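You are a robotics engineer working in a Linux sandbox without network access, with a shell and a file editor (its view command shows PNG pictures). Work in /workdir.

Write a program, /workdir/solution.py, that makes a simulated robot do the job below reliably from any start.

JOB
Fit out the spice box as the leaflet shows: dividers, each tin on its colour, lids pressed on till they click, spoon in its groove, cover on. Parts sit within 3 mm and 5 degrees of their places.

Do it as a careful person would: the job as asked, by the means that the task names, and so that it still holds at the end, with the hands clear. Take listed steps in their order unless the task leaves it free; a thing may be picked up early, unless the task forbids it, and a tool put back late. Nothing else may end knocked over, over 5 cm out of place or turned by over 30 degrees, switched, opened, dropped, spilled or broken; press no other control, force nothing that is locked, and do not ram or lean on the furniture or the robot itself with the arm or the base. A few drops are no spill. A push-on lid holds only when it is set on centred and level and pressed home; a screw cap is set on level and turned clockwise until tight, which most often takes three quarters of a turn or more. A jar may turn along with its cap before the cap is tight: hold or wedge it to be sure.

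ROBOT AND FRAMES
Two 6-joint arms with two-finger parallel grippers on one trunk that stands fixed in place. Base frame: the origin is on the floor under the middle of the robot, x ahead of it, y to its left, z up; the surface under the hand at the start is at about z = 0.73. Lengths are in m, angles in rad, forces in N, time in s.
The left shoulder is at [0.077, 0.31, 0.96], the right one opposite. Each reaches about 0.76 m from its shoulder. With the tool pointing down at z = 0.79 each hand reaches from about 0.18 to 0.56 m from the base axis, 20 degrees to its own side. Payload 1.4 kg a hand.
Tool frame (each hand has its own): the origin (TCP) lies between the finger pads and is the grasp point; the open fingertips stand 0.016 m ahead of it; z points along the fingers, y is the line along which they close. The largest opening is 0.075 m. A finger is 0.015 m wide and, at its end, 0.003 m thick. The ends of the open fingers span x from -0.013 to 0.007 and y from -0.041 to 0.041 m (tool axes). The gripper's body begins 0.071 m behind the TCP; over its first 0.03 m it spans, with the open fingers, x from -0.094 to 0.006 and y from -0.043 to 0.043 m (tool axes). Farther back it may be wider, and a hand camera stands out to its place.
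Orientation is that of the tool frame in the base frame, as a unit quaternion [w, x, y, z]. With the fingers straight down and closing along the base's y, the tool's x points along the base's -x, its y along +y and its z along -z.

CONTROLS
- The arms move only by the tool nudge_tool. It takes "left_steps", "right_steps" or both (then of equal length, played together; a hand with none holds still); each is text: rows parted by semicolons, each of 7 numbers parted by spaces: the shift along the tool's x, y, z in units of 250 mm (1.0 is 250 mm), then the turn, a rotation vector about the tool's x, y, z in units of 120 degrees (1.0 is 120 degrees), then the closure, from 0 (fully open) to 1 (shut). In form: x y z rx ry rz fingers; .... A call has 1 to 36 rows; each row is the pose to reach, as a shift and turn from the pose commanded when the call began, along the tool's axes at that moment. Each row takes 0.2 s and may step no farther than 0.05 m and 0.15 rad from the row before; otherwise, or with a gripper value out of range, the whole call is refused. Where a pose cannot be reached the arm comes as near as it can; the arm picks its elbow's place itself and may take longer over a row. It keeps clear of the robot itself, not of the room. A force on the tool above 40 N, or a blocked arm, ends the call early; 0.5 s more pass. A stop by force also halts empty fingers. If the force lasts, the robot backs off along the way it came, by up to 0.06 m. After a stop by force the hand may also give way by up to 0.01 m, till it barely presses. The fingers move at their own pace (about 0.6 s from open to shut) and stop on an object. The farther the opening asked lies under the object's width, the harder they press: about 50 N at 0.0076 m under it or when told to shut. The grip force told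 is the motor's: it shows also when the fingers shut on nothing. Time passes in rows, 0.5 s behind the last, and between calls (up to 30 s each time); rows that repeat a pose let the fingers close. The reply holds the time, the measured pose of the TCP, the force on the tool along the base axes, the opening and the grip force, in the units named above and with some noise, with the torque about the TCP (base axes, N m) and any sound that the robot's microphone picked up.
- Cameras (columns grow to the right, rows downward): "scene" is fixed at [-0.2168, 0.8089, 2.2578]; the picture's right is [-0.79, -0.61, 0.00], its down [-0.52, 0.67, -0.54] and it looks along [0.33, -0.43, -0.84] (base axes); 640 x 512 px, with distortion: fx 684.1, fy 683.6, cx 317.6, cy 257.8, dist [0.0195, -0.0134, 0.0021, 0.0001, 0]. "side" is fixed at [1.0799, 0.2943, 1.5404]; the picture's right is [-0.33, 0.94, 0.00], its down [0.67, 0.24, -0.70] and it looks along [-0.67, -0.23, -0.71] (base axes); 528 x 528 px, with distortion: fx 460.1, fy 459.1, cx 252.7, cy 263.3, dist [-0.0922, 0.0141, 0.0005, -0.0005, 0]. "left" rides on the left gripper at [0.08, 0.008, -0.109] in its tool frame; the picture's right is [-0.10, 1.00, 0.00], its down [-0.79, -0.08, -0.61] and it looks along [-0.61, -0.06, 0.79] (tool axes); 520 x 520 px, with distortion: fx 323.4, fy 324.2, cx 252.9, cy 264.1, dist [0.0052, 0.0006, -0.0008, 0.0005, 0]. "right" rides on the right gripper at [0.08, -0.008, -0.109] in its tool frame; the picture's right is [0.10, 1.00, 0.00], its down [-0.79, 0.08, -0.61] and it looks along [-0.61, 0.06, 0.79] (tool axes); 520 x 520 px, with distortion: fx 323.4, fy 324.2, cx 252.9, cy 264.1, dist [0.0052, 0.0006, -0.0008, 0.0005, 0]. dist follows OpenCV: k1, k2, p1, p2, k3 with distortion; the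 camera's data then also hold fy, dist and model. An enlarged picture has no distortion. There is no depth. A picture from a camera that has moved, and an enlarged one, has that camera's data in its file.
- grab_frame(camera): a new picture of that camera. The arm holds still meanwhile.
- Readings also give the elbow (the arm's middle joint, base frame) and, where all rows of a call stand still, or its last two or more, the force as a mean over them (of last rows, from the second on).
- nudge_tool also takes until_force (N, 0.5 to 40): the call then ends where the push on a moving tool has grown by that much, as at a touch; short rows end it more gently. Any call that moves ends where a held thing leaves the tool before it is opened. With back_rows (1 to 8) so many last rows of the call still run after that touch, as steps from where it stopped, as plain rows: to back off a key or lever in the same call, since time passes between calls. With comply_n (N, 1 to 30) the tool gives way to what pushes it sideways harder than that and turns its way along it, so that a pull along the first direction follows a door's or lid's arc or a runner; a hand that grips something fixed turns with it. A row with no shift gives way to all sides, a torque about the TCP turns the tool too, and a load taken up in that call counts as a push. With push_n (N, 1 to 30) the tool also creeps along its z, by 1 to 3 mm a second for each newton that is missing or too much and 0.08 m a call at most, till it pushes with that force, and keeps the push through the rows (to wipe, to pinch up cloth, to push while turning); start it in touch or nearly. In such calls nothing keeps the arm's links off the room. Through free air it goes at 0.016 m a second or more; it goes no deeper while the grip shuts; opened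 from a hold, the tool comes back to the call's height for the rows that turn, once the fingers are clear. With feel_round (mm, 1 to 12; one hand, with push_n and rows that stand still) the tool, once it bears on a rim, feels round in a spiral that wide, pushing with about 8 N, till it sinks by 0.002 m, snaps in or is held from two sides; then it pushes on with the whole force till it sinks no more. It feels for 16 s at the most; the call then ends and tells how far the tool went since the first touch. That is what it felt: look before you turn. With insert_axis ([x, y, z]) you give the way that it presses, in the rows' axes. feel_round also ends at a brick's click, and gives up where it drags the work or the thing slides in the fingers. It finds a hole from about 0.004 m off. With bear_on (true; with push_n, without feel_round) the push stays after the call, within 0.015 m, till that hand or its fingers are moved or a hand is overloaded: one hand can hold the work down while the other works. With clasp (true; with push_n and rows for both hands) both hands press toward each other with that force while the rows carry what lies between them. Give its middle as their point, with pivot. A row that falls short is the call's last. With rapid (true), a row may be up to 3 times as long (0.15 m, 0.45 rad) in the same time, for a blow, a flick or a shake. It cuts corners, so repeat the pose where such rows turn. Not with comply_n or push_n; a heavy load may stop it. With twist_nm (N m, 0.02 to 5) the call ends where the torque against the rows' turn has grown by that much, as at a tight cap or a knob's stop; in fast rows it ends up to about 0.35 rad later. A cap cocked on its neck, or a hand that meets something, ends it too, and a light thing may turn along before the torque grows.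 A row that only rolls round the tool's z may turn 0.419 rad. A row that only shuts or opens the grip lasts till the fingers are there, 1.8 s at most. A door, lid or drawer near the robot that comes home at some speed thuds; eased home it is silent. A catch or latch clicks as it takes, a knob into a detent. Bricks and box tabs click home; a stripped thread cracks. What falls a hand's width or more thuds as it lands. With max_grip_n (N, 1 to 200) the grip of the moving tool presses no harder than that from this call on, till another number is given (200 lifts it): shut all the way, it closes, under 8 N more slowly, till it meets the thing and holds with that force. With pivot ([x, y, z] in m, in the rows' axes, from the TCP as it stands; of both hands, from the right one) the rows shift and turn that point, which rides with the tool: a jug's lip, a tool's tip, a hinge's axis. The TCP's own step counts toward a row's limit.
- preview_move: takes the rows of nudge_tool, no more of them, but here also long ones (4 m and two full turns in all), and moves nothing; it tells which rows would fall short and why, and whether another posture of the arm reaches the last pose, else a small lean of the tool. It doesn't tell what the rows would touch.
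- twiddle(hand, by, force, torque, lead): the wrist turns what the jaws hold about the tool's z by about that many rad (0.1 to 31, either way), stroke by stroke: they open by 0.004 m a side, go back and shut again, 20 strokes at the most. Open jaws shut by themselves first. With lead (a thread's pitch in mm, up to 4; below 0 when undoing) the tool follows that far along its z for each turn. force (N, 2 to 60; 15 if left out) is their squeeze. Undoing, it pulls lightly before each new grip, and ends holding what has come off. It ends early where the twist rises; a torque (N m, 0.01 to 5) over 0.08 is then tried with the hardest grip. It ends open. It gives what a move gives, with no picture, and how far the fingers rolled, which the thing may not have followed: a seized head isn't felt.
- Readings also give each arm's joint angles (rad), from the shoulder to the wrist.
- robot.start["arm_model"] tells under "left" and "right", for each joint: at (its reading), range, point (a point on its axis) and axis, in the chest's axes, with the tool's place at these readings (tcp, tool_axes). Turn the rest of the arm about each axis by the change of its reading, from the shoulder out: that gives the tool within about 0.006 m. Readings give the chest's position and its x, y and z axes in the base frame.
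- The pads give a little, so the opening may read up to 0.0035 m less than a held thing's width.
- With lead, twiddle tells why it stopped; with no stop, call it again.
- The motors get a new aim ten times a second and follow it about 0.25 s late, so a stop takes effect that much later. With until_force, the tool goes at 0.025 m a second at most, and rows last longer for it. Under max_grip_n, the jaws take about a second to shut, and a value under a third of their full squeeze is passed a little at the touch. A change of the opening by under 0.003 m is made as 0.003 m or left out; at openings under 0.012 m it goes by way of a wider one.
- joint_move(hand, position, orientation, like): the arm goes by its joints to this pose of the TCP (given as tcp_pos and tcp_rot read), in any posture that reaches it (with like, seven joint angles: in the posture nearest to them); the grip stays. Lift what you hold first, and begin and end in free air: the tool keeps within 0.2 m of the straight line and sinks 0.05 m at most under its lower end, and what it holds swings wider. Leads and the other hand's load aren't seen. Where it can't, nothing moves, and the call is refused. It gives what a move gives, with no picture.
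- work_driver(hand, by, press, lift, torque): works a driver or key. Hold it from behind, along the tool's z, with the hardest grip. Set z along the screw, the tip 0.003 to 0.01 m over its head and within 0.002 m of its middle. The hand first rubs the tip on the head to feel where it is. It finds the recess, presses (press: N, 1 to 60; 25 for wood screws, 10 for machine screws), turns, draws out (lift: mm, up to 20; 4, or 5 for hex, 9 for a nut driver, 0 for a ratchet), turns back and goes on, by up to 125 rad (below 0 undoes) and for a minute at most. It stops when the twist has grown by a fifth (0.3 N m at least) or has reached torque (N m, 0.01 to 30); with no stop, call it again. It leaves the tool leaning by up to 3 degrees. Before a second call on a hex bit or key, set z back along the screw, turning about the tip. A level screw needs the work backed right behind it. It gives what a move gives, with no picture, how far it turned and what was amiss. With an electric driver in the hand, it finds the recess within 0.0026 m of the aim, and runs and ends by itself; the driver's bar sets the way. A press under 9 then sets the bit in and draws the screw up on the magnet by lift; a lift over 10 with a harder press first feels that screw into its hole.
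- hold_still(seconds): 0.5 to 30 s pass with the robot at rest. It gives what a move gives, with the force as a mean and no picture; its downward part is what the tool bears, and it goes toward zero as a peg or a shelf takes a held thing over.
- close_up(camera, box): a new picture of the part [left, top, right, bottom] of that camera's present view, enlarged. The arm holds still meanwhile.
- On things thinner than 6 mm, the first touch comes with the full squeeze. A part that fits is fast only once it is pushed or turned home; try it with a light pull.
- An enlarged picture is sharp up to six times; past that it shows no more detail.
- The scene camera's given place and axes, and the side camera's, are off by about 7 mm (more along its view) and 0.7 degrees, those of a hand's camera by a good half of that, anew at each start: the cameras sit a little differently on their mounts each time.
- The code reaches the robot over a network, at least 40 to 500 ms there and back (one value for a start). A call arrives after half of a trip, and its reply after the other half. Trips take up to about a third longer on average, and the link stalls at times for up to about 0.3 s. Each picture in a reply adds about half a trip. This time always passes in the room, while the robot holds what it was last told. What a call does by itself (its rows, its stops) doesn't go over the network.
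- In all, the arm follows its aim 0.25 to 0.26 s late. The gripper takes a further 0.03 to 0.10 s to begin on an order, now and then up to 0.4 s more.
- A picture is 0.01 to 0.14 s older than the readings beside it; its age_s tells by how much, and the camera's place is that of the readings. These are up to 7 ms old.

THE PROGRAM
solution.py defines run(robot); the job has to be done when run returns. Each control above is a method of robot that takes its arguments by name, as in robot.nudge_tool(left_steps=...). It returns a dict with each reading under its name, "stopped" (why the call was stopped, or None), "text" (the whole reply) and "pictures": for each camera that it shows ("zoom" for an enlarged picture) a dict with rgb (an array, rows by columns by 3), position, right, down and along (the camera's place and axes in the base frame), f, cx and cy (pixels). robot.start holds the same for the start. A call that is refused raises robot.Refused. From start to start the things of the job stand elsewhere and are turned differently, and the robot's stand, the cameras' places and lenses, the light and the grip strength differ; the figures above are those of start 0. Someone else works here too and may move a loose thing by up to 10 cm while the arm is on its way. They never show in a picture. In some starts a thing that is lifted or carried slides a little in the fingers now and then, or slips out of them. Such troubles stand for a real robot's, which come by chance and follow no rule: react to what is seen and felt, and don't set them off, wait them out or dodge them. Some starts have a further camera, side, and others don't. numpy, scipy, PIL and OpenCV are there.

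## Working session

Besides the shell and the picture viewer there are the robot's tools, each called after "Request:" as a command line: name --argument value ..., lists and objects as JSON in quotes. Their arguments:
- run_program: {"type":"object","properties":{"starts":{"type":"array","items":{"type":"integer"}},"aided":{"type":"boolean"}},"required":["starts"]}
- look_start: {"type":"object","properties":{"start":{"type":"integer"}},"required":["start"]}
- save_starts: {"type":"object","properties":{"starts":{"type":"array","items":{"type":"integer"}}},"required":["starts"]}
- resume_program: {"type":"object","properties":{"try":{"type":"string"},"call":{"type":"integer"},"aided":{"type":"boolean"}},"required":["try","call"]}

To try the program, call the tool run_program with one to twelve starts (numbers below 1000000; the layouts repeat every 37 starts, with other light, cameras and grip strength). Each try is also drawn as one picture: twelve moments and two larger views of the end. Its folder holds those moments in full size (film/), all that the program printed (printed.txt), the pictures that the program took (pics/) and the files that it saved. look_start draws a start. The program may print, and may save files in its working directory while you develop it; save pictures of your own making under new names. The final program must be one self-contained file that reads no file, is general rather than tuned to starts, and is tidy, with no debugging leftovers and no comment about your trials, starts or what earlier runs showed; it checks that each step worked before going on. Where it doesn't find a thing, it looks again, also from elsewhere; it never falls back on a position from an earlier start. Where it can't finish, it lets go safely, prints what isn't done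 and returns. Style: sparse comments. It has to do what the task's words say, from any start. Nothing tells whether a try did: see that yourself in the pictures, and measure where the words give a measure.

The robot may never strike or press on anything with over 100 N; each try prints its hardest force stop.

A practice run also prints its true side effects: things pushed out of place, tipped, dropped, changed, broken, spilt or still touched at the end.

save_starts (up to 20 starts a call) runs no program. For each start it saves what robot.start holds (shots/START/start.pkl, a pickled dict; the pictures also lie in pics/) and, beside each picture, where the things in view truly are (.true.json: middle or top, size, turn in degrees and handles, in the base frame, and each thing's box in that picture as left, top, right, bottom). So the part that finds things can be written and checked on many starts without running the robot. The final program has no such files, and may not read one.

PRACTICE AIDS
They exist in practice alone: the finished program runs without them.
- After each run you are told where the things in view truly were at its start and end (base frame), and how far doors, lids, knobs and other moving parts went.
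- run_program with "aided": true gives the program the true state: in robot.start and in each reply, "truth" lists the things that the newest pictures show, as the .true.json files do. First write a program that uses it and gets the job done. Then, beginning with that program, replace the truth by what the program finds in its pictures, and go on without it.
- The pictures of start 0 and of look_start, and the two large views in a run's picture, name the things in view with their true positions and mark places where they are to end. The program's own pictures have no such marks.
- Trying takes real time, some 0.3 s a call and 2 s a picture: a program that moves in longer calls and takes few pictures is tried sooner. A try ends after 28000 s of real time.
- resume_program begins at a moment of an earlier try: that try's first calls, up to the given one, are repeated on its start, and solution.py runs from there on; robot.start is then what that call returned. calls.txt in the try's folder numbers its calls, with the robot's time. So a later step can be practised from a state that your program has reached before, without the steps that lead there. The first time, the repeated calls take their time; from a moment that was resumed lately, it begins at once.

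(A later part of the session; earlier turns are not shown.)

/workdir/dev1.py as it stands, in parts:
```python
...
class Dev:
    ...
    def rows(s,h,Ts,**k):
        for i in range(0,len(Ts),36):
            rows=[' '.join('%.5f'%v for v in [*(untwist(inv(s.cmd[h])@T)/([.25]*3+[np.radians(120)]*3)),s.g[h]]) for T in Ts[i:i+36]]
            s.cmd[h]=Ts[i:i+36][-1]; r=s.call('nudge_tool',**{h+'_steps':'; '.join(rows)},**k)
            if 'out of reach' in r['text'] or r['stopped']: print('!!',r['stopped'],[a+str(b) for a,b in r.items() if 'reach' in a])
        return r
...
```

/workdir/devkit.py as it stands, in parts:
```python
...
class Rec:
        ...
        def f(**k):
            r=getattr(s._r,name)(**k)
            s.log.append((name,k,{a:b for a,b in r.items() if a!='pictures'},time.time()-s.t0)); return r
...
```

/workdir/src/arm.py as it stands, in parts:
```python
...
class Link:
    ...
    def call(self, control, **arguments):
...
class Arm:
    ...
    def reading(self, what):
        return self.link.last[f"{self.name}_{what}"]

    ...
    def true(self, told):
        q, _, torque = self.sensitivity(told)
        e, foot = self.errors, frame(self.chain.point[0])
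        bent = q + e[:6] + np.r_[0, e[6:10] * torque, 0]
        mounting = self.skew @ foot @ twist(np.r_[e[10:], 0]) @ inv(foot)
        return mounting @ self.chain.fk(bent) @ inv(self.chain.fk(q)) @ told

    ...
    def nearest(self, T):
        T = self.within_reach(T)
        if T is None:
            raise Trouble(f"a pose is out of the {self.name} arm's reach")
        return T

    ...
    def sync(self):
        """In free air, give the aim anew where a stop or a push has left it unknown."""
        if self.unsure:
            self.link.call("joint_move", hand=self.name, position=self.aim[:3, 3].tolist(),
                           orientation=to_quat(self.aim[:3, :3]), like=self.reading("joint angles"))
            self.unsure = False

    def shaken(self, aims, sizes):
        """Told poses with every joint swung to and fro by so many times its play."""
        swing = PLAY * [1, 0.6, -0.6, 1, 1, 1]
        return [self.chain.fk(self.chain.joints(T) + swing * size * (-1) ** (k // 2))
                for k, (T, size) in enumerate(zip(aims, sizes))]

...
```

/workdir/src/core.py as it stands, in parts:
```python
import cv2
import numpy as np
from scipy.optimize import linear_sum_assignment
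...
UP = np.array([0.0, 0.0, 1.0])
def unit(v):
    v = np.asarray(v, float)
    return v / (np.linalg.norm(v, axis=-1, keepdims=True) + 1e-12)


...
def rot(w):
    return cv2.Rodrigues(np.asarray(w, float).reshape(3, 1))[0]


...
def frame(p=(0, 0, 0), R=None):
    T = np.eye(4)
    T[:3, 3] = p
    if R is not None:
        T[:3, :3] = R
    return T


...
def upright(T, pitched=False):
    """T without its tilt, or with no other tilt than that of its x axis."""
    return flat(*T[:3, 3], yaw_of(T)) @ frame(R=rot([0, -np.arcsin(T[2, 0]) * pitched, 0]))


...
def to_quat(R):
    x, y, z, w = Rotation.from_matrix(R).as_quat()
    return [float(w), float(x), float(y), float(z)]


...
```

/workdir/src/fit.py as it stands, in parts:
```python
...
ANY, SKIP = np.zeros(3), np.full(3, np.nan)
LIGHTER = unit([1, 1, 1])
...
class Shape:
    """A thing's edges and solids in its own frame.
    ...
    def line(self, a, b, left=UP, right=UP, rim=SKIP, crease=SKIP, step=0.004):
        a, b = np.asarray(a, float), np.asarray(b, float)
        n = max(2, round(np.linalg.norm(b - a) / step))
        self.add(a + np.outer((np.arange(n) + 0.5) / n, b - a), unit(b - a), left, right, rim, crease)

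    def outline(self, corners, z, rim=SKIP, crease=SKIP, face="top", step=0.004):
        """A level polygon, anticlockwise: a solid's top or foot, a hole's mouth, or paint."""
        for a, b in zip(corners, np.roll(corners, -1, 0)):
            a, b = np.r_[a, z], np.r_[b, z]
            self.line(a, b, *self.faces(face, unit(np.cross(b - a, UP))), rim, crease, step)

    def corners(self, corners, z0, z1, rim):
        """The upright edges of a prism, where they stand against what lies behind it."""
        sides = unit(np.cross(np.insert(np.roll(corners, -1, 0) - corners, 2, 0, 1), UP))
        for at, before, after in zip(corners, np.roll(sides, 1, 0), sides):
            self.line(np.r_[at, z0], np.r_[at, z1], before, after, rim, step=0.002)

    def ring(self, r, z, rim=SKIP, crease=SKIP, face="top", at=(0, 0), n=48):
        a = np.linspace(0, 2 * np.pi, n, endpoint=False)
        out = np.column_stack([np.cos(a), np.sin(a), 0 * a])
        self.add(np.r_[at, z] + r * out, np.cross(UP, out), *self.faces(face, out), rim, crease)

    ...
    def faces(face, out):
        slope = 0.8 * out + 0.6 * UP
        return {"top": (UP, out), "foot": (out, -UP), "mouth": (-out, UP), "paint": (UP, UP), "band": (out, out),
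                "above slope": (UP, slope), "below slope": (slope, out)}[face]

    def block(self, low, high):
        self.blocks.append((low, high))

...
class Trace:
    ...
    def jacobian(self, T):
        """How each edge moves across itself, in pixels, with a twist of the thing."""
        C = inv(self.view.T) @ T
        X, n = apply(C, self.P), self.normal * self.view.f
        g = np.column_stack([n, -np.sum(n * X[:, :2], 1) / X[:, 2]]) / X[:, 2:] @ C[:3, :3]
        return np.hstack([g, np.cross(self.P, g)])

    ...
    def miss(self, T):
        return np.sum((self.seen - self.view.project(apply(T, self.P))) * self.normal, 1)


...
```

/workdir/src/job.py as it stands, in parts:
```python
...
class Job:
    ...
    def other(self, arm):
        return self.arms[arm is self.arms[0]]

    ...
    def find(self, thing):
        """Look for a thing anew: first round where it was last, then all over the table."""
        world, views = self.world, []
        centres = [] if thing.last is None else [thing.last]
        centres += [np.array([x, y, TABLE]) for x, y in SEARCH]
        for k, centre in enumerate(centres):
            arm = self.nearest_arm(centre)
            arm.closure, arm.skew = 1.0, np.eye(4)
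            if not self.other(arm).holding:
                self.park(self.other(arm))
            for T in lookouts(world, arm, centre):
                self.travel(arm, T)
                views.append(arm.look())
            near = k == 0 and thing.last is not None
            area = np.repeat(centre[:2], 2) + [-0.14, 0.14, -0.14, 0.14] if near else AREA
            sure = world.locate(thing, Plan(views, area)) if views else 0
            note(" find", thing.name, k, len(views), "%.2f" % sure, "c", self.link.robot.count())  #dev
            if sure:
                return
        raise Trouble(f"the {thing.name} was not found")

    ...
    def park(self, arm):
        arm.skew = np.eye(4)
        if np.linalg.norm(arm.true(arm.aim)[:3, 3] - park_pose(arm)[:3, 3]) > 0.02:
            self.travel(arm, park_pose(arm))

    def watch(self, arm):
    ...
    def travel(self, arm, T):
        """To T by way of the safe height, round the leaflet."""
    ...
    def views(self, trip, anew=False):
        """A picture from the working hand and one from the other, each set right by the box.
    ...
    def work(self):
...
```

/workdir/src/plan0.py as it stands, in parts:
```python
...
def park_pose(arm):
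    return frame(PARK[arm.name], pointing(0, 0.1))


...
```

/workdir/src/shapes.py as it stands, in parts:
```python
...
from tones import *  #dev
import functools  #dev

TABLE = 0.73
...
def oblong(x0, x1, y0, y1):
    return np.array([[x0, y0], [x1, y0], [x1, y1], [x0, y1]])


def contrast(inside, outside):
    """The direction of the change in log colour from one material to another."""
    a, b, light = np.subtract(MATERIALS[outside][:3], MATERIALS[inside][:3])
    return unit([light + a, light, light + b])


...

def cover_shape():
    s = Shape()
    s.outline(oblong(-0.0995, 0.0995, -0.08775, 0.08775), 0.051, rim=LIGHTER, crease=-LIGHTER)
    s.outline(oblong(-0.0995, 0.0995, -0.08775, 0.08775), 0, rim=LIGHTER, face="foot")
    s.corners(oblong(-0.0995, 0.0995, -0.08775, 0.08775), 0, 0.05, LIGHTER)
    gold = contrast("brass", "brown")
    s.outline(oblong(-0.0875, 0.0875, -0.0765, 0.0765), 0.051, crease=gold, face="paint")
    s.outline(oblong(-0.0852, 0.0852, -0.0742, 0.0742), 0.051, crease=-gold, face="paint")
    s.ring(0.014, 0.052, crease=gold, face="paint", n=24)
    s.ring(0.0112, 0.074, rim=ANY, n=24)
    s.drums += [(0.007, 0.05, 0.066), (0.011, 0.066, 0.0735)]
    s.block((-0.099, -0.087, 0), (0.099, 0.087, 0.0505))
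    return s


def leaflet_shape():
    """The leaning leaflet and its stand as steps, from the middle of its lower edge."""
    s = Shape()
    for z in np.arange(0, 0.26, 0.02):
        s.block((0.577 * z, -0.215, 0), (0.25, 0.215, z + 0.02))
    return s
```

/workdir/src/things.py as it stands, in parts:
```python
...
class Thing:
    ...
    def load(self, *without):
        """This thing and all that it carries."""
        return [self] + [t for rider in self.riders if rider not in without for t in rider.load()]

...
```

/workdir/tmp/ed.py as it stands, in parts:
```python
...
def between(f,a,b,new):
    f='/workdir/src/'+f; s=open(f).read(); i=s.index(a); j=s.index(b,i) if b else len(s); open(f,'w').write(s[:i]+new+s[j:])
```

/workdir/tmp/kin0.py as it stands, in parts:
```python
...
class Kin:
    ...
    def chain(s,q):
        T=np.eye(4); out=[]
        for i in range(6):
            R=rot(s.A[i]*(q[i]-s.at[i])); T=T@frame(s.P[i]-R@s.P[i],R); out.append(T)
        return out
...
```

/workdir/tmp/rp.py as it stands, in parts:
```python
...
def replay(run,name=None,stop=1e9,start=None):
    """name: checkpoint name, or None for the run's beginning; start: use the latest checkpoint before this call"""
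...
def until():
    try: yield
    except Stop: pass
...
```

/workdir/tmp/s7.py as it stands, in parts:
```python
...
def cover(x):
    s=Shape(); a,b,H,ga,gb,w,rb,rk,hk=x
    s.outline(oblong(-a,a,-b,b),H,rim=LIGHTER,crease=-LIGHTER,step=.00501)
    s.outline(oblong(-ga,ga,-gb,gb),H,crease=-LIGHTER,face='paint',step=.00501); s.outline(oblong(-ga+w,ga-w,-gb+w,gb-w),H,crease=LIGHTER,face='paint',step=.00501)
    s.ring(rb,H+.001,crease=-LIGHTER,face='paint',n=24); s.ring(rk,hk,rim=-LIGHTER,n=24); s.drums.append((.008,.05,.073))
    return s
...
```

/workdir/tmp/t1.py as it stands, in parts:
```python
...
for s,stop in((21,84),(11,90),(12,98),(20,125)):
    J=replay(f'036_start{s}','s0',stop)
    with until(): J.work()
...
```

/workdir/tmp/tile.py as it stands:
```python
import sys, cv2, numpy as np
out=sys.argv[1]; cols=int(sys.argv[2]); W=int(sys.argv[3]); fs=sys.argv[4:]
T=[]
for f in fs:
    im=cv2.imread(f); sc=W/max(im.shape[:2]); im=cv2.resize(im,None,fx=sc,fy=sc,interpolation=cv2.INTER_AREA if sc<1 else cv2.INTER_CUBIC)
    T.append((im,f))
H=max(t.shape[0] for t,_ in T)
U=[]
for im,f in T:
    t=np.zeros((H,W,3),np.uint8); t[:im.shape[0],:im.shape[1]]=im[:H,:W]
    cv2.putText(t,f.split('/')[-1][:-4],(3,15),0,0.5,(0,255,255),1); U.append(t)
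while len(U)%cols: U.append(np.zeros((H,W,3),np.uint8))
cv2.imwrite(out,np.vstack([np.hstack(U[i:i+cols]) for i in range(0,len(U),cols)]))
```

View /workdir/tmp/a.png

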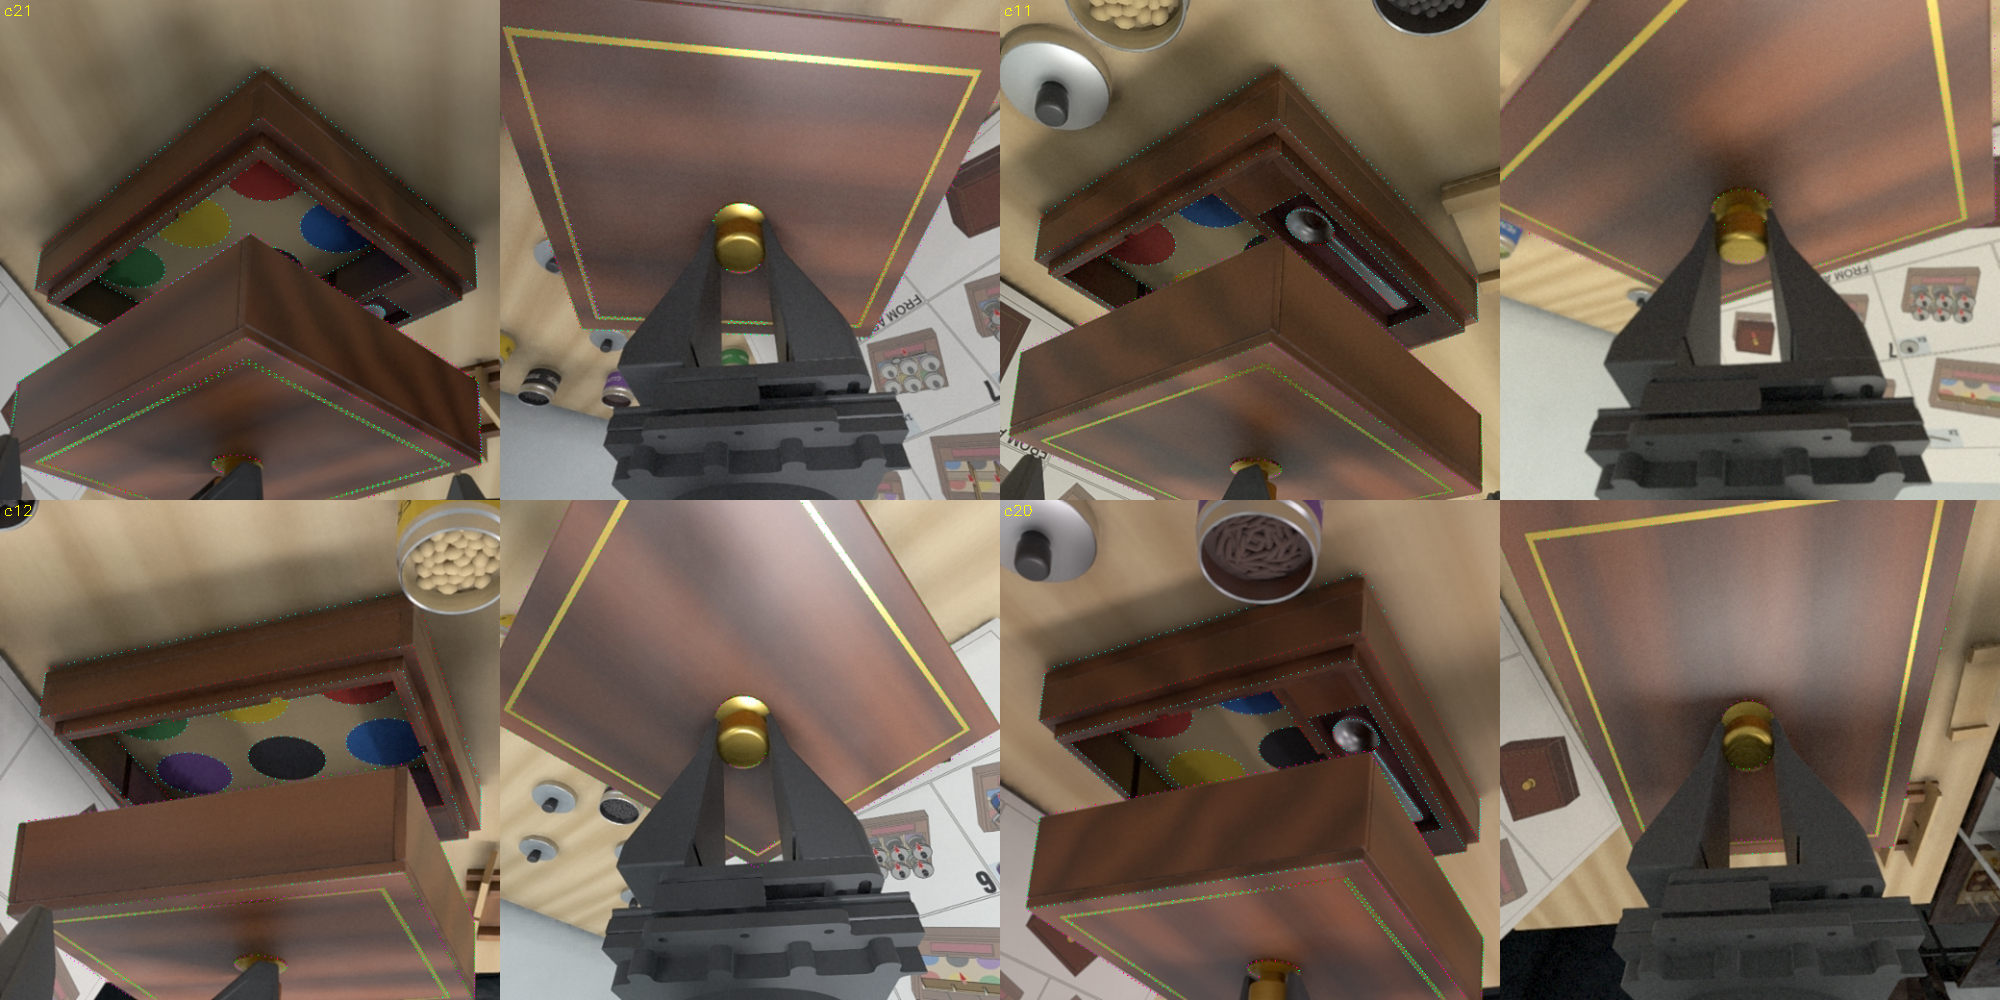

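```bash
cd /workdir && cat > tmp/t2.py <<'E'
from tmp.rp import *
import job
data=[]
orig=Fit.__init__
def spy(s,views,shape,guess,*a,**k):
    orig(s,views,shape,guess,*a,**k)
    if shape is J.world.cover.shape and len(views)==1 and s.support>.4: data.append((views[0],s.T,views[0].T.copy()))
Fit.__init__=spy
for s,stop in((21,84),(11,90),(12,98),(20,125)):
    J=replay(f'036_start{s}','s0',stop)
    with until(): J.work()
Fit.__init__=orig
print(len(data))
names='tx ty top ox oy ix iy r14 z14 r11 z11 fx fy'.split()
p=np.array([.0995,.08775,.051,.0875,.0765,.0852,.0742,.014,.052,.0112,.074,.0995,.08775])
def mk(p):
    tx,ty,top,ox,oy,ix,iy,r14,z14,r11,z11,fx,fy=p; s=Shape()
    def ol(x,y,z,**k):
        c=oblong(-x,x,-y,y)
        for a,b in zip(c,np.roll(c,-1,0)):
            a,b=np.r_[a,z],np.r_[b,z]; s.line(a,b,*s.faces(k.get('face','top'),unit(np.cross(b-a,UP))),k.get('rim',SKIP),k.get('crease',SKIP),np.linalg.norm(b-a)/45)
    gold=contrast('brass','brown')
    ol(tx,ty,top,rim=LIGHTER); ol(fx,fy,0,rim=LIGHTER,face='foot'); s.corners(oblong(-fx,fx,-fy,fy),0,.05,LIGHTER)
    ol(ox,oy,top,crease=gold,face='paint'); ol(ix,iy,top,crease=-gold,face='paint')
    s.ring(r14,z14,crease=gold,face='paint',n=24); s.ring(r11,z11,rim=ANY,n=24)
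    s.drums+=[(0.007, 0.05, 0.066), (0.0108, 0.066, 0.0725)]; s.block((-0.098, -0.0865, 0), (0.098, 0.0865, 0.049)); return s
Ts=[T for _,T,_ in data]
for it in range(5):
    S=mk(p); dP=[(mk(p+1e-4*e).rows[:,0]-S.rows[:,0])/1e-4 for e in np.eye(len(p))]; tree=cKDTree(S.rows[:,0])
    H=np.diag(np.r_[np.full(11,.002**-2),.00001**-2,.00001**-2]*.1); g=np.zeros(len(p)); sup=[]
    for k,(v,_,VT) in enumerate(data):
        v.T=VT; f=Fit([v],S,Ts[k],[.005]*3+[.02]*3,reach=(.002,.0015)); Ts[k]=f.T; t=f.traces[0]; sup.append(f.support)
        i=tree.query(t.P)[1]; Jp=t.jacobian(f.T); Jq=np.column_stack([np.sum(Jp[:,:3]*d[i],1) for d in dP]); m=t.miss(f.T); w=t.weight/(1+(m/1.0)**2)**2
        A=(Jp.T*w)@Jp+np.eye(6)*1e3; B=(Jp.T*w)@Jq; H+=(Jq.T*w)@Jq-B.T@np.linalg.solve(A,B); g+=(Jq.T*w)@m-B.T@np.linalg.solve(A,(Jp.T*w)@m)
    p+=np.linalg.solve(H,g); print('%.3f'%np.mean(sup),dict(zip(names,np.round(p*1e3,2).tolist())))
print(np.sqrt(np.diag(np.linalg.inv(H)))*1e3)
E
./py tmp/t2.py
```

```text
8
0.734 {'tx': 99.02, 'ty': 87.59, 'top': 50.58, 'ox': 87.81, 'oy': 76.36, 'ix': 85.6, 'iy': 74.11, 'r14': 14.04, 'z14': 52.06, 'r11': 10.37, 'z11': 74.59, 'fx': 99.51, 'fy': 87.74}
0.843 {'tx': 99.12, 'ty': 87.49, 'top': 50.15, 'ox': 87.96, 'oy': 76.29, 'ix': 85.77, 'iy': 74.06, 'r14': 14.09, 'z14': 51.8, 'r11': 9.83, 'z11': 74.78, 'fx': 99.51, 'fy': 87.74}
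0.855 {'tx': 99.11, 'ty': 87.43, 'top': 50.03, 'ox': 88.0, 'oy': 76.29, 'ix': 85.81, 'iy': 74.06, 'r14': 14.1, 'z14': 51.72, 'r11': 9.81, 'z11': 74.7, 'fx': 99.52, 'fy': 87.73}
0.860 {'tx': 99.09, 'ty': 87.37, 'top': 49.97, 'ox': 88.01, 'oy': 76.28, 'ix': 85.82, 'iy': 74.05, 'r14': 14.1, 'z14': 51.68, 'r11': 9.83, 'z11': 74.63, 'fx': 99.52, 'fy': 87.73}
0.872 {'tx': 99.06, 'ty': 87.32, 'top': 49.95, 'ox': 88.01, 'oy': 76.27, 'ix': 85.82, 'iy': 74.04, 'r14': 14.1, 'z14': 51.66, 'r11': 9.84, 'z11': 74.58, 'fx': 99.52, 'fy': 87.72}
[0.1 0.1 0.1 0.1 0.1 0.1 0.1 0.1 0.1 0.2 0.3 0.  0. ]
```

```bash
cd /workdir && ./py - <<'E'
from tmp.ed import *
between('shapes.py','def cover_shape','def leaflet_shape','''def cover_shape():
    s = Shape()
    foot, gold = oblong(-0.0995, 0.0995, -0.08775, 0.08775), contrast("brass", "brown")
    s.outline(foot, 0, rim=LIGHTER, face="foot")
    s.corners(foot, 0, 0.049, LIGHTER)
    s.outline(oblong(-0.0991, 0.0991, -0.08735, 0.08735), 0.05, rim=LIGHTER)
    s.outline(oblong(-0.088, 0.088, -0.07625, 0.07625), 0.05, crease=gold, face="paint")
    s.outline(oblong(-0.0858, 0.0858, -0.07405, 0.07405), 0.05, crease=-gold, face="paint")
    s.ring(0.0141, 0.0517, crease=gold, face="paint", n=24)
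    s.ring(0.0098, 0.0746, rim=ANY, n=24)
    s.drums += [(0.007, 0.05, 0.066), (0.0108, 0.066, 0.0725)]
    s.block((-0.099, -0.087, 0), (0.099, 0.087, 0.0495))
    return s


''')
sub('job.py','''            if not self.other(arm).holding:
                self.park(self.other(arm))
''','''            self.park(self.other(arm))
''')
sub('job.py','''        arm.skew = np.eye(4)
        if np.linalg.norm(arm.true(arm.aim)[:3, 3] - park_pose(arm)[:3, 3]) > 0.02:
            self.travel(arm, park_pose(arm))
''','''        """Take an arm out of the way; what it holds stays upright."""
        arm.skew, T = np.eye(4), park_pose(arm)
        if arm.holding:
            now = arm.true(arm.aim)
            turn = np.arctan2(*(T[:2, 3] - arm.chain.base)[::-1]) - np.arctan2(*(now[:2, 3] - arm.chain.base)[::-1])
            T = arm.nearest(frame(T[:3, 3] + [0.03, 0, -0.05], rot(UP * turn) @ now[:3, :3]))
        if np.linalg.norm(arm.true(arm.aim)[:3, 3] - T[:3, 3]) > 0.02:
            self.travel(arm, T)
''')
between('arm.py','''        if self.unsure:''','''    def shaken''','''        if self.unsure:
            with contextlib.suppress(Trouble):
                self.link.call("joint_move", hand=self.name, position=self.aim[:3, 3].tolist(),
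                               orientation=to_quat(self.aim[:3, :3]), like=self.reading("joint angles"))
                self.unsure = False

''')
sub('core.py','import cv2\n','import contextlib\nimport functools\n\nimport cv2\n')
sub('shapes.py','import functools  #dev\n','')
E
for s in 21 12 20; do echo == $s; grep -B3 -A6 SHORT runs/036_start$s/notes.txt | head -14 | cut -c1-200; done; ./py lg.py 036_start21 41 44 j; ./py lg.py 036_start20 46 56 j
```

```text
== 21
SHORT t: 22.1
survey ['rac46', 'red56', 'yel54', 'gre58', 'blu57', 'bla44', 'pur58', 'lid91', 'lid91', 'lid89', 'lid84', 'lid83', 'lid75', 'spo71', 'cov46']
spoon left final cost 0.88 lean 0 bend 2.43 1.78 t 70.4 call 41
SHORT t: 75.2
 seen 0.63/73 2.2 2.8 3.9 -0.5 -5.7 -0.5 c 44
 seen 0.74/86 -1.1 3.1 4.2 -1.3 6.4 -0.1 c 46
 trim 1 0.2 0.6 0.1 0.2
 grip 0.0051 52.0
  obs 0.2 -1.0 59.8 0.2 5.0 0.8 | 0.54/68 -2.7 -0.7 1.8 -0.3 11.0 1.2 | 0.82/431 -0.6 0.6 0.5 -0.1 0.1 -0.1 0.88/591 1.3 -3.2 0.2 -0.0 -0.1 0.4 | F 1.5 c 54
  obs 0.9 1.2 26.8 -0.1 1.7 -0.1 | 0.60/78 -2.5 -0.8 2.9 -0.3 12.5 1.2 | 0.86/543 0.0 0.2 0.1 0.0 -0.0 -0.0 0.81/381 -1.1 -1.1 0.3 0.0 -0.1 0.3 | F 0.9 c 57
--
 grip 0.023 51.5
 0.00/0 0.0 0.8 0.0 0.0 0.0 0.0
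TROUBLE the box is not where it was c 84
== 12
survey ['rac53', 'red41', 'yel59', 'gre48', 'blu46', 'bla51', 'pur44', 'lid90', 'lid90', 'lid88', 'lid86', 'lid81', 'lid80', 'spo80', 'cov49']
spoon left relay cost 0.57 lean 20 bend 1.53 2.24 t 71.0 call 40
SHORT t: 75.8
 seen 0.92/107 0.7 0.3 0.3 1.7 0.4 0.1 c 43
 seen 0.83/91 -0.4 0.6 -1.1 0.7 -1.8 0.6 c 45
 trim 1 -0.3 1.0 -1.4 0.0
 grip 0.0042 56.9
spoon left final cost 1.52 lean 15 bend 2.34 1.89 t 105.9 call 53
 seen 0.90/91 -5.9 -0.2 2.0 -0.2 0.6 -0.8 c 56
--
 grip 0.0229 56.7
 0.00/0 0.0 0.0 0.0 0.0 0.0 0.0
TROUBLE the box is not where it was c 98
SHORT t: 216.3
== 20
 seen 0.66/73 4.1 0.4 2.6 1.3 -1.3 4.0 c 42
 seen 0.69/80 -0.7 2.7 0.5 8.8 -5.5 0.8 c 44
 trim 6 6.6 0.7 -2.9 -0.2
SHORT t: 108.8
TROUBLE stopped in row 6 (left hand): the force on the tool passed its limit at 43 N (the readings are from after the stop); the commanded pose is now the measured one c 51
spoon left final cost 0.27 lean 0 bend 2.16 1.19 t 114.8 call 53
 seen 0.16/19 8.3 -1.3 -0.1 0.2 -0.2 -3.6 c 55
TROUBLE the spoon is not where it was c 55
 find spoon 0 2 0.69 c 60
spoon left final cost 0.45 lean 10 bend 2.05 1.05 t 125.8 call 60
--
 find box 0 2 0.00 c 130
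 find box 1 2 0.00 c 130
 find box 2 2 0.00 c 130
41 nudge r 16 70.4 [0.2864, -0.3079, 0.9992] [2.0, -0.1, 0.5] 0.0746 [-0.04, -0.09, 0.0, 1.82, 1.32, 1.55, 0.0]
42 nudge l 21 75.2 [0.212, 0.1822, 0.8172] [-0.1, 1.2, 1.8] 0.0221 [0.25, 0.01, 0.0, 2.59, 0.69, 1.36, 1.85] left hand out of reach, approached as far as the arm can: row 19 (row 19: the arm would meet the robot's body; short by 0.01 m and 0.0 rad)
43 joint l 1 76.2 [0.2147, 0.1819, 0.8167] [4.2, -0.4, -1.7] 0.0221 [0.25, 0.01, 0.0, 2.6, 0.68, 1.36, 1.85]
46 nudge l 2 101.7 [0.2787, 0.2517, 0.7536] [2.2, -1.9, 28.0] 0.022 [0.14, 0.47, 0.0, 2.3, 0.48, 1.61, 0.56]
47 nudge l 2 102.9 [0.2786, 0.251, 0.7542] [3.1, 0.7, 27.7] 0.022 [0.14, 0.47, 0.0, 2.29, 0.48, 1.61, 0.57]
48 nudge l 2 104.1 [0.278, 0.2519, 0.7539] [5.3, -1.8, 28.8] 0.022 [0.14, 0.47, 0.0, 2.29, 0.48, 1.61, 0.57]
49 nudge l 2 105.3 [0.2779, 0.2518, 0.7541] [2.2, -0.8, 25.9] 0.022 [0.14, 0.47, 0.0, 2.29, 0.5, 1.61, 0.57]
50 nudge l 2 106.6 [0.276, 0.2522, 0.7532] [3.3, -1.5, 28.2] 0.022 [0.14, 0.47, 0.0, 2.29, 0.49, 1.61, 0.57]
51 nudge l 6 108.8 [0.2781, 0.2512, 0.7554] [3.3, 0.4, 18.9] 0.022 [0.14, 0.47, 0.0, 2.28, 0.5, 1.61, 0.57] stops so far: 1, the hardest at 43 N stopped in row 6 (left hand): the force on the tool passed its limit at 43 N (the readings are from after the stop); the commanded pose is now the measured one
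52 nudge l 21 113.8 [0.2747, 0.2514, 0.8506] [0.5, 0.9, -2.4] 0.0224 [0.14, 0.2, 0.0, 2.17, 0.9, 1.6, 0.57] stops so far: 1, the hardest at 43 N
53 joint l 1 114.8 [0.2785, 0.2512, 0.8535] [0.2, -0.6, -2.9] 0.0224 [0.14, 0.2, 0.0, 2.15, 0.91, 1.6, 0.57] stops so far: 1, the hardest at 43 N
54 nudge l 4 117.4 [0.282, 0.253, 0.8055] [-1.4, 1.3, 2.2] 0.0224 [0.16, 0.21, 0.0, 2.34, 0.58, 1.65, 0.58] stops so far: 1, the hardest at 43 N
56 nudge l 11 120.7 [0.2841, 0.2522, 0.8559] [-0.4, 1.3, -2.4] 0.0224 [0.16, 0.08, 0.0, 2.24, 0.79, 1.65, 0.58] stops so far: 1, the hardest at 43 N
```

Request:
resume_program --try "036_start21" --call 72

```text
start 21: the program ran to its end; ended at 177 s after 28 calls; force stops 0; side effects: none; picture: runs/037_start21/film.png
truly, at the start (base frame, m): spice box middle [0.387, 0.134, 0.749], turned -147.0 degrees; long divider middle [0.296, 0.368, 0.749], turned -71.0 degrees; short divider middle [0.264, 0.357, 0.749], turned -71.0 degrees; short divider middle [0.232, 0.345, 0.749], turned -71.0 degrees; cardamom tin middle [0.576, -0.128, 0.751], turned 27.0 degrees; ginger tin middle [0.289, -0.287, 0.751], turned -28.0 degrees; cinnamon tin middle [0.21, -0.099, 0.751], turned -126.0 degrees; cloves tin middle [0.469, -0.275, 0.751], turned -110.0 degrees; pepper tin middle [0.368, -0.335, 0.751], turned -112.0 degrees; fennel tin middle [0.197, 0.03, 0.751], turned -59.0 degrees; steel spice spoon middle [0.213, 0.185, 0.744], turned -92.0 degrees; spice box cover middle [0.463, 0.481, 0.768], turned -13.0 degrees; tin lid middle [0.31, -0.088, 0.742], turned -92.0 degrees; tin lid middle [0.41, -0.192, 0.742], turned -168.0 degrees; tin lid middle [0.207, -0.32, 0.742], turned 179.0 degrees; tin lid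 middle [0.392, -0.085, 0.742], turned 172.0 degrees
truly, at the end (base frame, m): spice box middle [0.387, 0.134, 0.749], turned -147.0 degrees; long divider middle [0.296, 0.368, 0.749], turned -71.0 degrees; short divider middle [0.264, 0.357, 0.749], turned -71.0 degrees; short divider middle [0.232, 0.345, 0.749], turned -71.0 degrees; cardamom tin middle [0.576, -0.128, 0.751], turned 27.0 degrees; ginger tin middle [0.289, -0.287, 0.751], turned -28.0 degrees; cinnamon tin middle [0.21, -0.099, 0.751], turned -126.0 degrees; cloves tin middle [0.469, -0.275, 0.751], turned -110.0 degrees; pepper tin middle [0.368, -0.335, 0.751], turned -112.0 degrees; fennel tin middle [0.197, 0.03, 0.751], turned -59.0 degrees; steel spice spoon middle [0.356, 0.184, 0.763], turned -147.0 degrees; spice box cover middle [0.387, 0.133, 0.798], turned -147.0 degrees; tin lid middle [0.31, -0.088, 0.742], turned -92.0 degrees; tin lid middle [0.41, -0.192, 0.742], turned -168.0 degrees; tin lid middle [0.207, -0.32, 0.742], turned 179.0 degrees; tin lid middle [0.392, -0.085, 0.742], turned 172.0 degrees
restored, off by 0.0003
c1@98 ALL DONE
```

```bash
cd /workdir && cut -c1-260 runs/037_start21/notes.txt; ./py tmp/tile.py tmp/a.png 2 900 $(ls runs/037_start21/d0*.png | tail -2) runs/036_start20/d0042.png runs/036_start20/d0044.png
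```

```text
cover left final cost 0.08 lean 0 bend 1.00 1.33 t 124.2 call 72
 seen 0.91/372 -0.3 -0.2 0.9 -0.0 0.0 0.1 c 74
 seen 0.84/340 0.1 -1.1 0.4 -0.0 0.1 0.1 c 76
 trim 0 -0.4 1.1 -0.0 0.1
 grip 0.023 51.7
  obs 3.0 -1.9 61.8 -0.4 0.2 0.4 | 0.88/718 -0.0 -1.3 2.0 -0.1 0.2 0.1 | 0.64/339 0.4 0.6 0.1 -0.0 0.1 -0.0 c 0.84/343 1.8 0.4 1.3 -0.2 0.4 -0.2 c 0.90/367 -0.3 -0.0 2.0 -0.0 0.3 0.0 | F -0.4 c 81
  obs 0.6 -0.0 29.6 -0.2 0.3 -0.1 | 0.85/771 -0.0 -1.3 2.0 -0.1 0.3 0.1 | 0.46/184 0.2 0.3 -0.0 0.0 0.0 0.0 c 0.80/398 0.4 0.4 -0.1 -0.0 0.1 0.0 c 0.91/370 0.0 0.0 -0.0 0.0 0.0 0.0 | F -1.5 c 84
  obs -0.8 -0.2 13.4 -0.1 0.1 0.3 | 0.83/748 -0.0 -1.3 2.0 -0.1 0.3 0.1 | 0.52/113 0.3 0.3 -0.1 0.0 0.0 -0.3 c 0.77/381 -0.3 0.0 0.3 -0.0 -0.0 -0.0 c 0.91/368 0.0 0.0 0.0 0.0 0.0 0.0 | F -1.7 c 87
  obs 0.5 -1.0 1.3 0.4 -0.9 0.0 | 0.75/640 0.6 -2.1 2.0 -0.9 -0.3 0.0 | 0.60/116 -0.5 -1.3 0.0 -0.0 0.1 0.7 c 0.58/284 -0.0 -1.3 0.0 -0.1 -0.6 0.4 c 0.92/372 0.6 -0.9 -0.0 -0.8 -0.6 -0.1 | F -0.1 c 90
  obs 1.1 1.0 -0.7 -0.0 0.2 0.1 | 0.91/729 -0.1 -1.3 1.9 -0.2 0.2 0.1 | 0.80/165 0.3 1.7 -0.1 0.0 0.0 -0.6 c 0.78/385 -0.7 0.1 -0.2 0.1 0.5 -0.6 c 0.91/371 -0.6 0.8 -0.0 0.7 0.5 0.0 | F -1.3 c 93
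  rests 1.1 1.1 -0.8 -0.0 0.2 0.1 | 0.92/812 | 0.82/178 0.0 0.1 -0.1 0.0 0.0 -0.0 c 0.83/441 0.4 -0.1 -0.4 0.1 0.0 -0.1 c 0.91/402 -0.2 0.5 0.3 0.2 0.0 -0.1 c 97
   others
```

View /workdir/tmp/a.png

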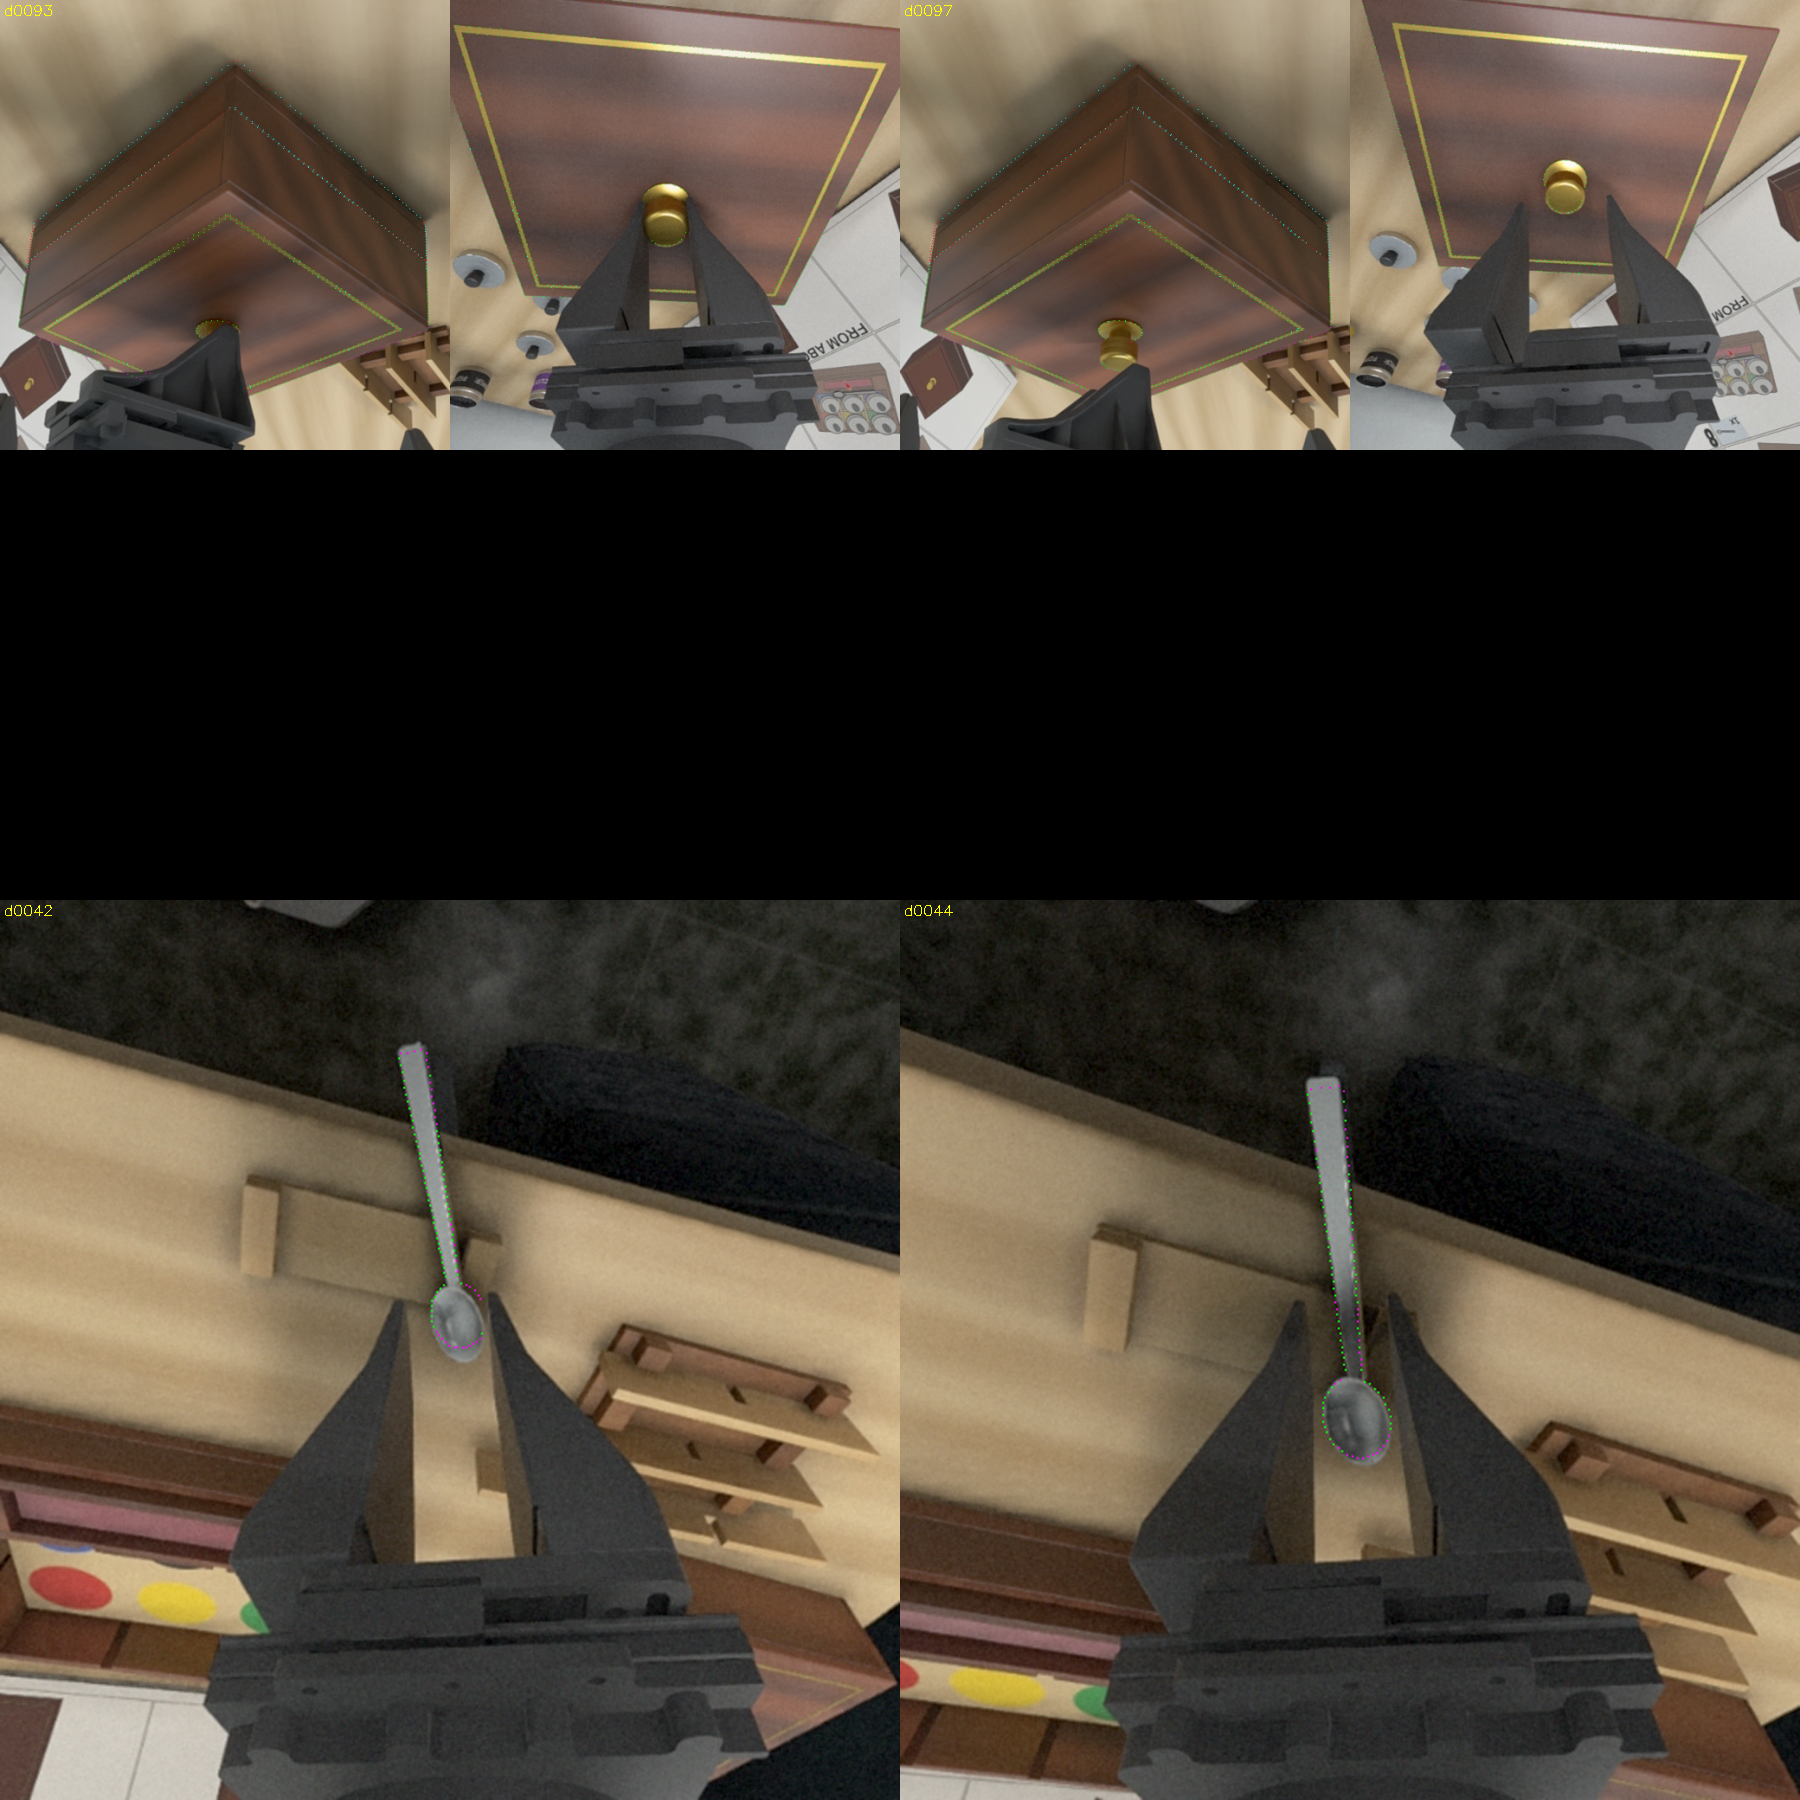

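```bash
cd /workdir && ./py - <<'E'
import json,glob
for s in range(37):
    T={}
    for f in glob.glob(f'shots/{s}/**/*.true.json',recursive=True):
        d=json.load(open(f)); d=d if isinstance(d,list) else d.get('things',d)
        for t in d: T[t['name']]=t
    t=T.get('steel spice spoon')
    print(s,{k:v for k,v in t.items() if k not in('name','box','size')} if t else None)
print(list(T))
E
```

```text
0 {'centre': [0.339, 0.245, 0.733], 'yaw': 124.0, 'tilt': 0, 'foot_top_z': [0.73, 0.736]}
1 {'centre': [0.293, 0.036, 0.744], 'yaw': -90.0, 'tilt': 0, 'foot_top_z': [0.741, 0.747]}
2 {'centre': [0.227, 0.284, 0.733], 'yaw': 110.0, 'tilt': 0, 'foot_top_z': [0.73, 0.736]}
3 {'centre': [0.486, -0.057, 0.733], 'yaw': 163.0, 'tilt': 0, 'foot_top_z': [0.73, 0.736]}
4 {'centre': [0.302, 0.193, 0.733], 'yaw': -122.0, 'tilt': 0, 'foot_top_z': [0.73, 0.736]}
5 {'centre': [0.309, 0.104, 0.733], 'yaw': 60.0, 'tilt': 0, 'foot_top_z': [0.73, 0.736]}
6 {'centre': [0.276, 0.129, 0.74], 'yaw': -103.0, 'tilt': 19, 'foot_top_z': [0.728, 0.752]}
7 {'centre': [0.271, 0.18, 0.739], 'yaw': -91.0, 'tilt': 6, 'foot_top_z': [0.73, 0.748]}
8 {'centre': [0.397, 0.163, 0.74], 'yaw': -84.0, 'tilt': 7, 'foot_top_z': [0.73, 0.75]}
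9 {'centre': [0.312, 0.27, 0.733], 'yaw': -47.0, 'tilt': 0, 'foot_top_z': [0.73, 0.736]}
10 {'centre': [0.328, 0.104, 0.742], 'yaw': -101.0, 'tilt': 11, 'foot_top_z': [0.728, 0.755]}
11 {'centre': [0.406, 0.073, 0.744], 'yaw': -76.0, 'tilt': 14, 'foot_top_z': [0.727, 0.76]}
12 {'centre': [0.204, 0.093, 0.733], 'yaw': -72.0, 'tilt': 0, 'foot_top_z': [0.73, 0.736]}
13 {'centre': [0.322, 0.247, 0.739], 'yaw': 110.0, 'tilt': 8, 'foot_top_z': [0.728, 0.75]}
14 {'centre': [0.323, 0.211, 0.733], 'yaw': -112.0, 'tilt': 0, 'foot_top_z': [0.73, 0.736]}
15 {'centre': [0.246, 0.369, 0.733], 'yaw': 89.0, 'tilt': 0, 'foot_top_z': [0.73, 0.736]}
16 {'centre': [0.204, 0.257, 0.733], 'yaw': -126.0, 'tilt': 0, 'foot_top_z': [0.73, 0.736]}
17 {'centre': [0.359, 0.209, 0.739], 'yaw': 53.0, 'tilt': 8, 'foot_top_z': [0.728, 0.749]}
18 {'centre': [0.379, 0.191, 0.733], 'yaw': 57.0, 'tilt': 0, 'foot_top_z': [0.73, 0.736]}
19 {'centre': [0.233, -0.07, 0.733], 'yaw': -94.0, 'tilt': 0, 'foot_top_z': [0.73, 0.736]}
20 {'centre': [0.279, 0.247, 0.739], 'yaw': 26.0, 'tilt': 26, 'foot_top_z': [0.721, 0.757]}
21 {'centre': [0.213, 0.185, 0.744], 'yaw': -92.0, 'tilt': 0, 'foot_top_z': [0.741, 0.747]}
22 {'centre': [0.263, 0.232, 0.733], 'yaw': 169.0, 'tilt': 0, 'foot_top_z': [0.73, 0.736]}
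23 {'centre': [0.362, -0.061, 0.733], 'yaw': -84.0, 'tilt': 0, 'foot_top_z': [0.73, 0.736]}
24 {'centre': [0.271, 0.18, 0.733], 'yaw': -141.0, 'tilt': 0, 'foot_top_z': [0.73, 0.736]}
25 {'centre': [0.21, 0.189, 0.744], 'yaw': -68.0, 'tilt': 0, 'foot_top_z': [0.741, 0.747]}
26 {'centre': [0.255, 0.111, 0.735], 'yaw': 100.0, 'tilt': 5, 'foot_top_z': [0.729, 0.742]}
27 {'centre': [0.291, 0.246, 0.733], 'yaw': 66.0, 'tilt': 0, 'foot_top_z': [0.73, 0.736]}
28 {'centre': [0.526, 0.165, 0.733], 'yaw': 91.0, 'tilt': 0, 'foot_top_z': [0.73, 0.736]}
29 {'centre': [0.272, 0.241, 0.733], 'yaw': -28.0, 'tilt': 0, 'foot_top_z': [0.73, 0.736]}
30 {'centre': [0.31, 0.229, 0.733], 'yaw': 148.0, 'tilt': 0, 'foot_top_z': [0.73, 0.736]}
31 {'centre': [0.266, 0.167, 0.733], 'yaw': -85.0, 'tilt': 0, 'foot_top_z': [0.73, 0.736]}
32 {'centre': [0.338, 0.247, 0.744], 'yaw': -138.0, 'tilt': 0, 'foot_top_z': [0.741, 0.748]}
33 {'centre': [0.242, 0.203, 0.733], 'yaw': -76.0, 'tilt': 0, 'foot_top_z': [0.73, 0.736]}
34 {'centre': [0.317, 0.02, 0.737], 'yaw': 8.0, 'tilt': 0, 'foot_top_z': [0.734, 0.74]}
35 {'centre': [0.266, 0.088, 0.738], 'yaw': -151.0, 'tilt': 7, 'foot_top_z': [0.729, 0.748]}
36 {'centre': [0.383, 0.225, 0.733], 'yaw': -88.0, 'tilt': 0, 'foot_top_z': [0.73, 0.736]}
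['spice box', 'long divider', 'short divider', 'cardamom tin', 'ginger tin', 'cinnamon tin', 'cloves tin', 'pepper tin', 'fennel tin', 'steel spice spoon', 'spice box cover', 'tin lid']
```

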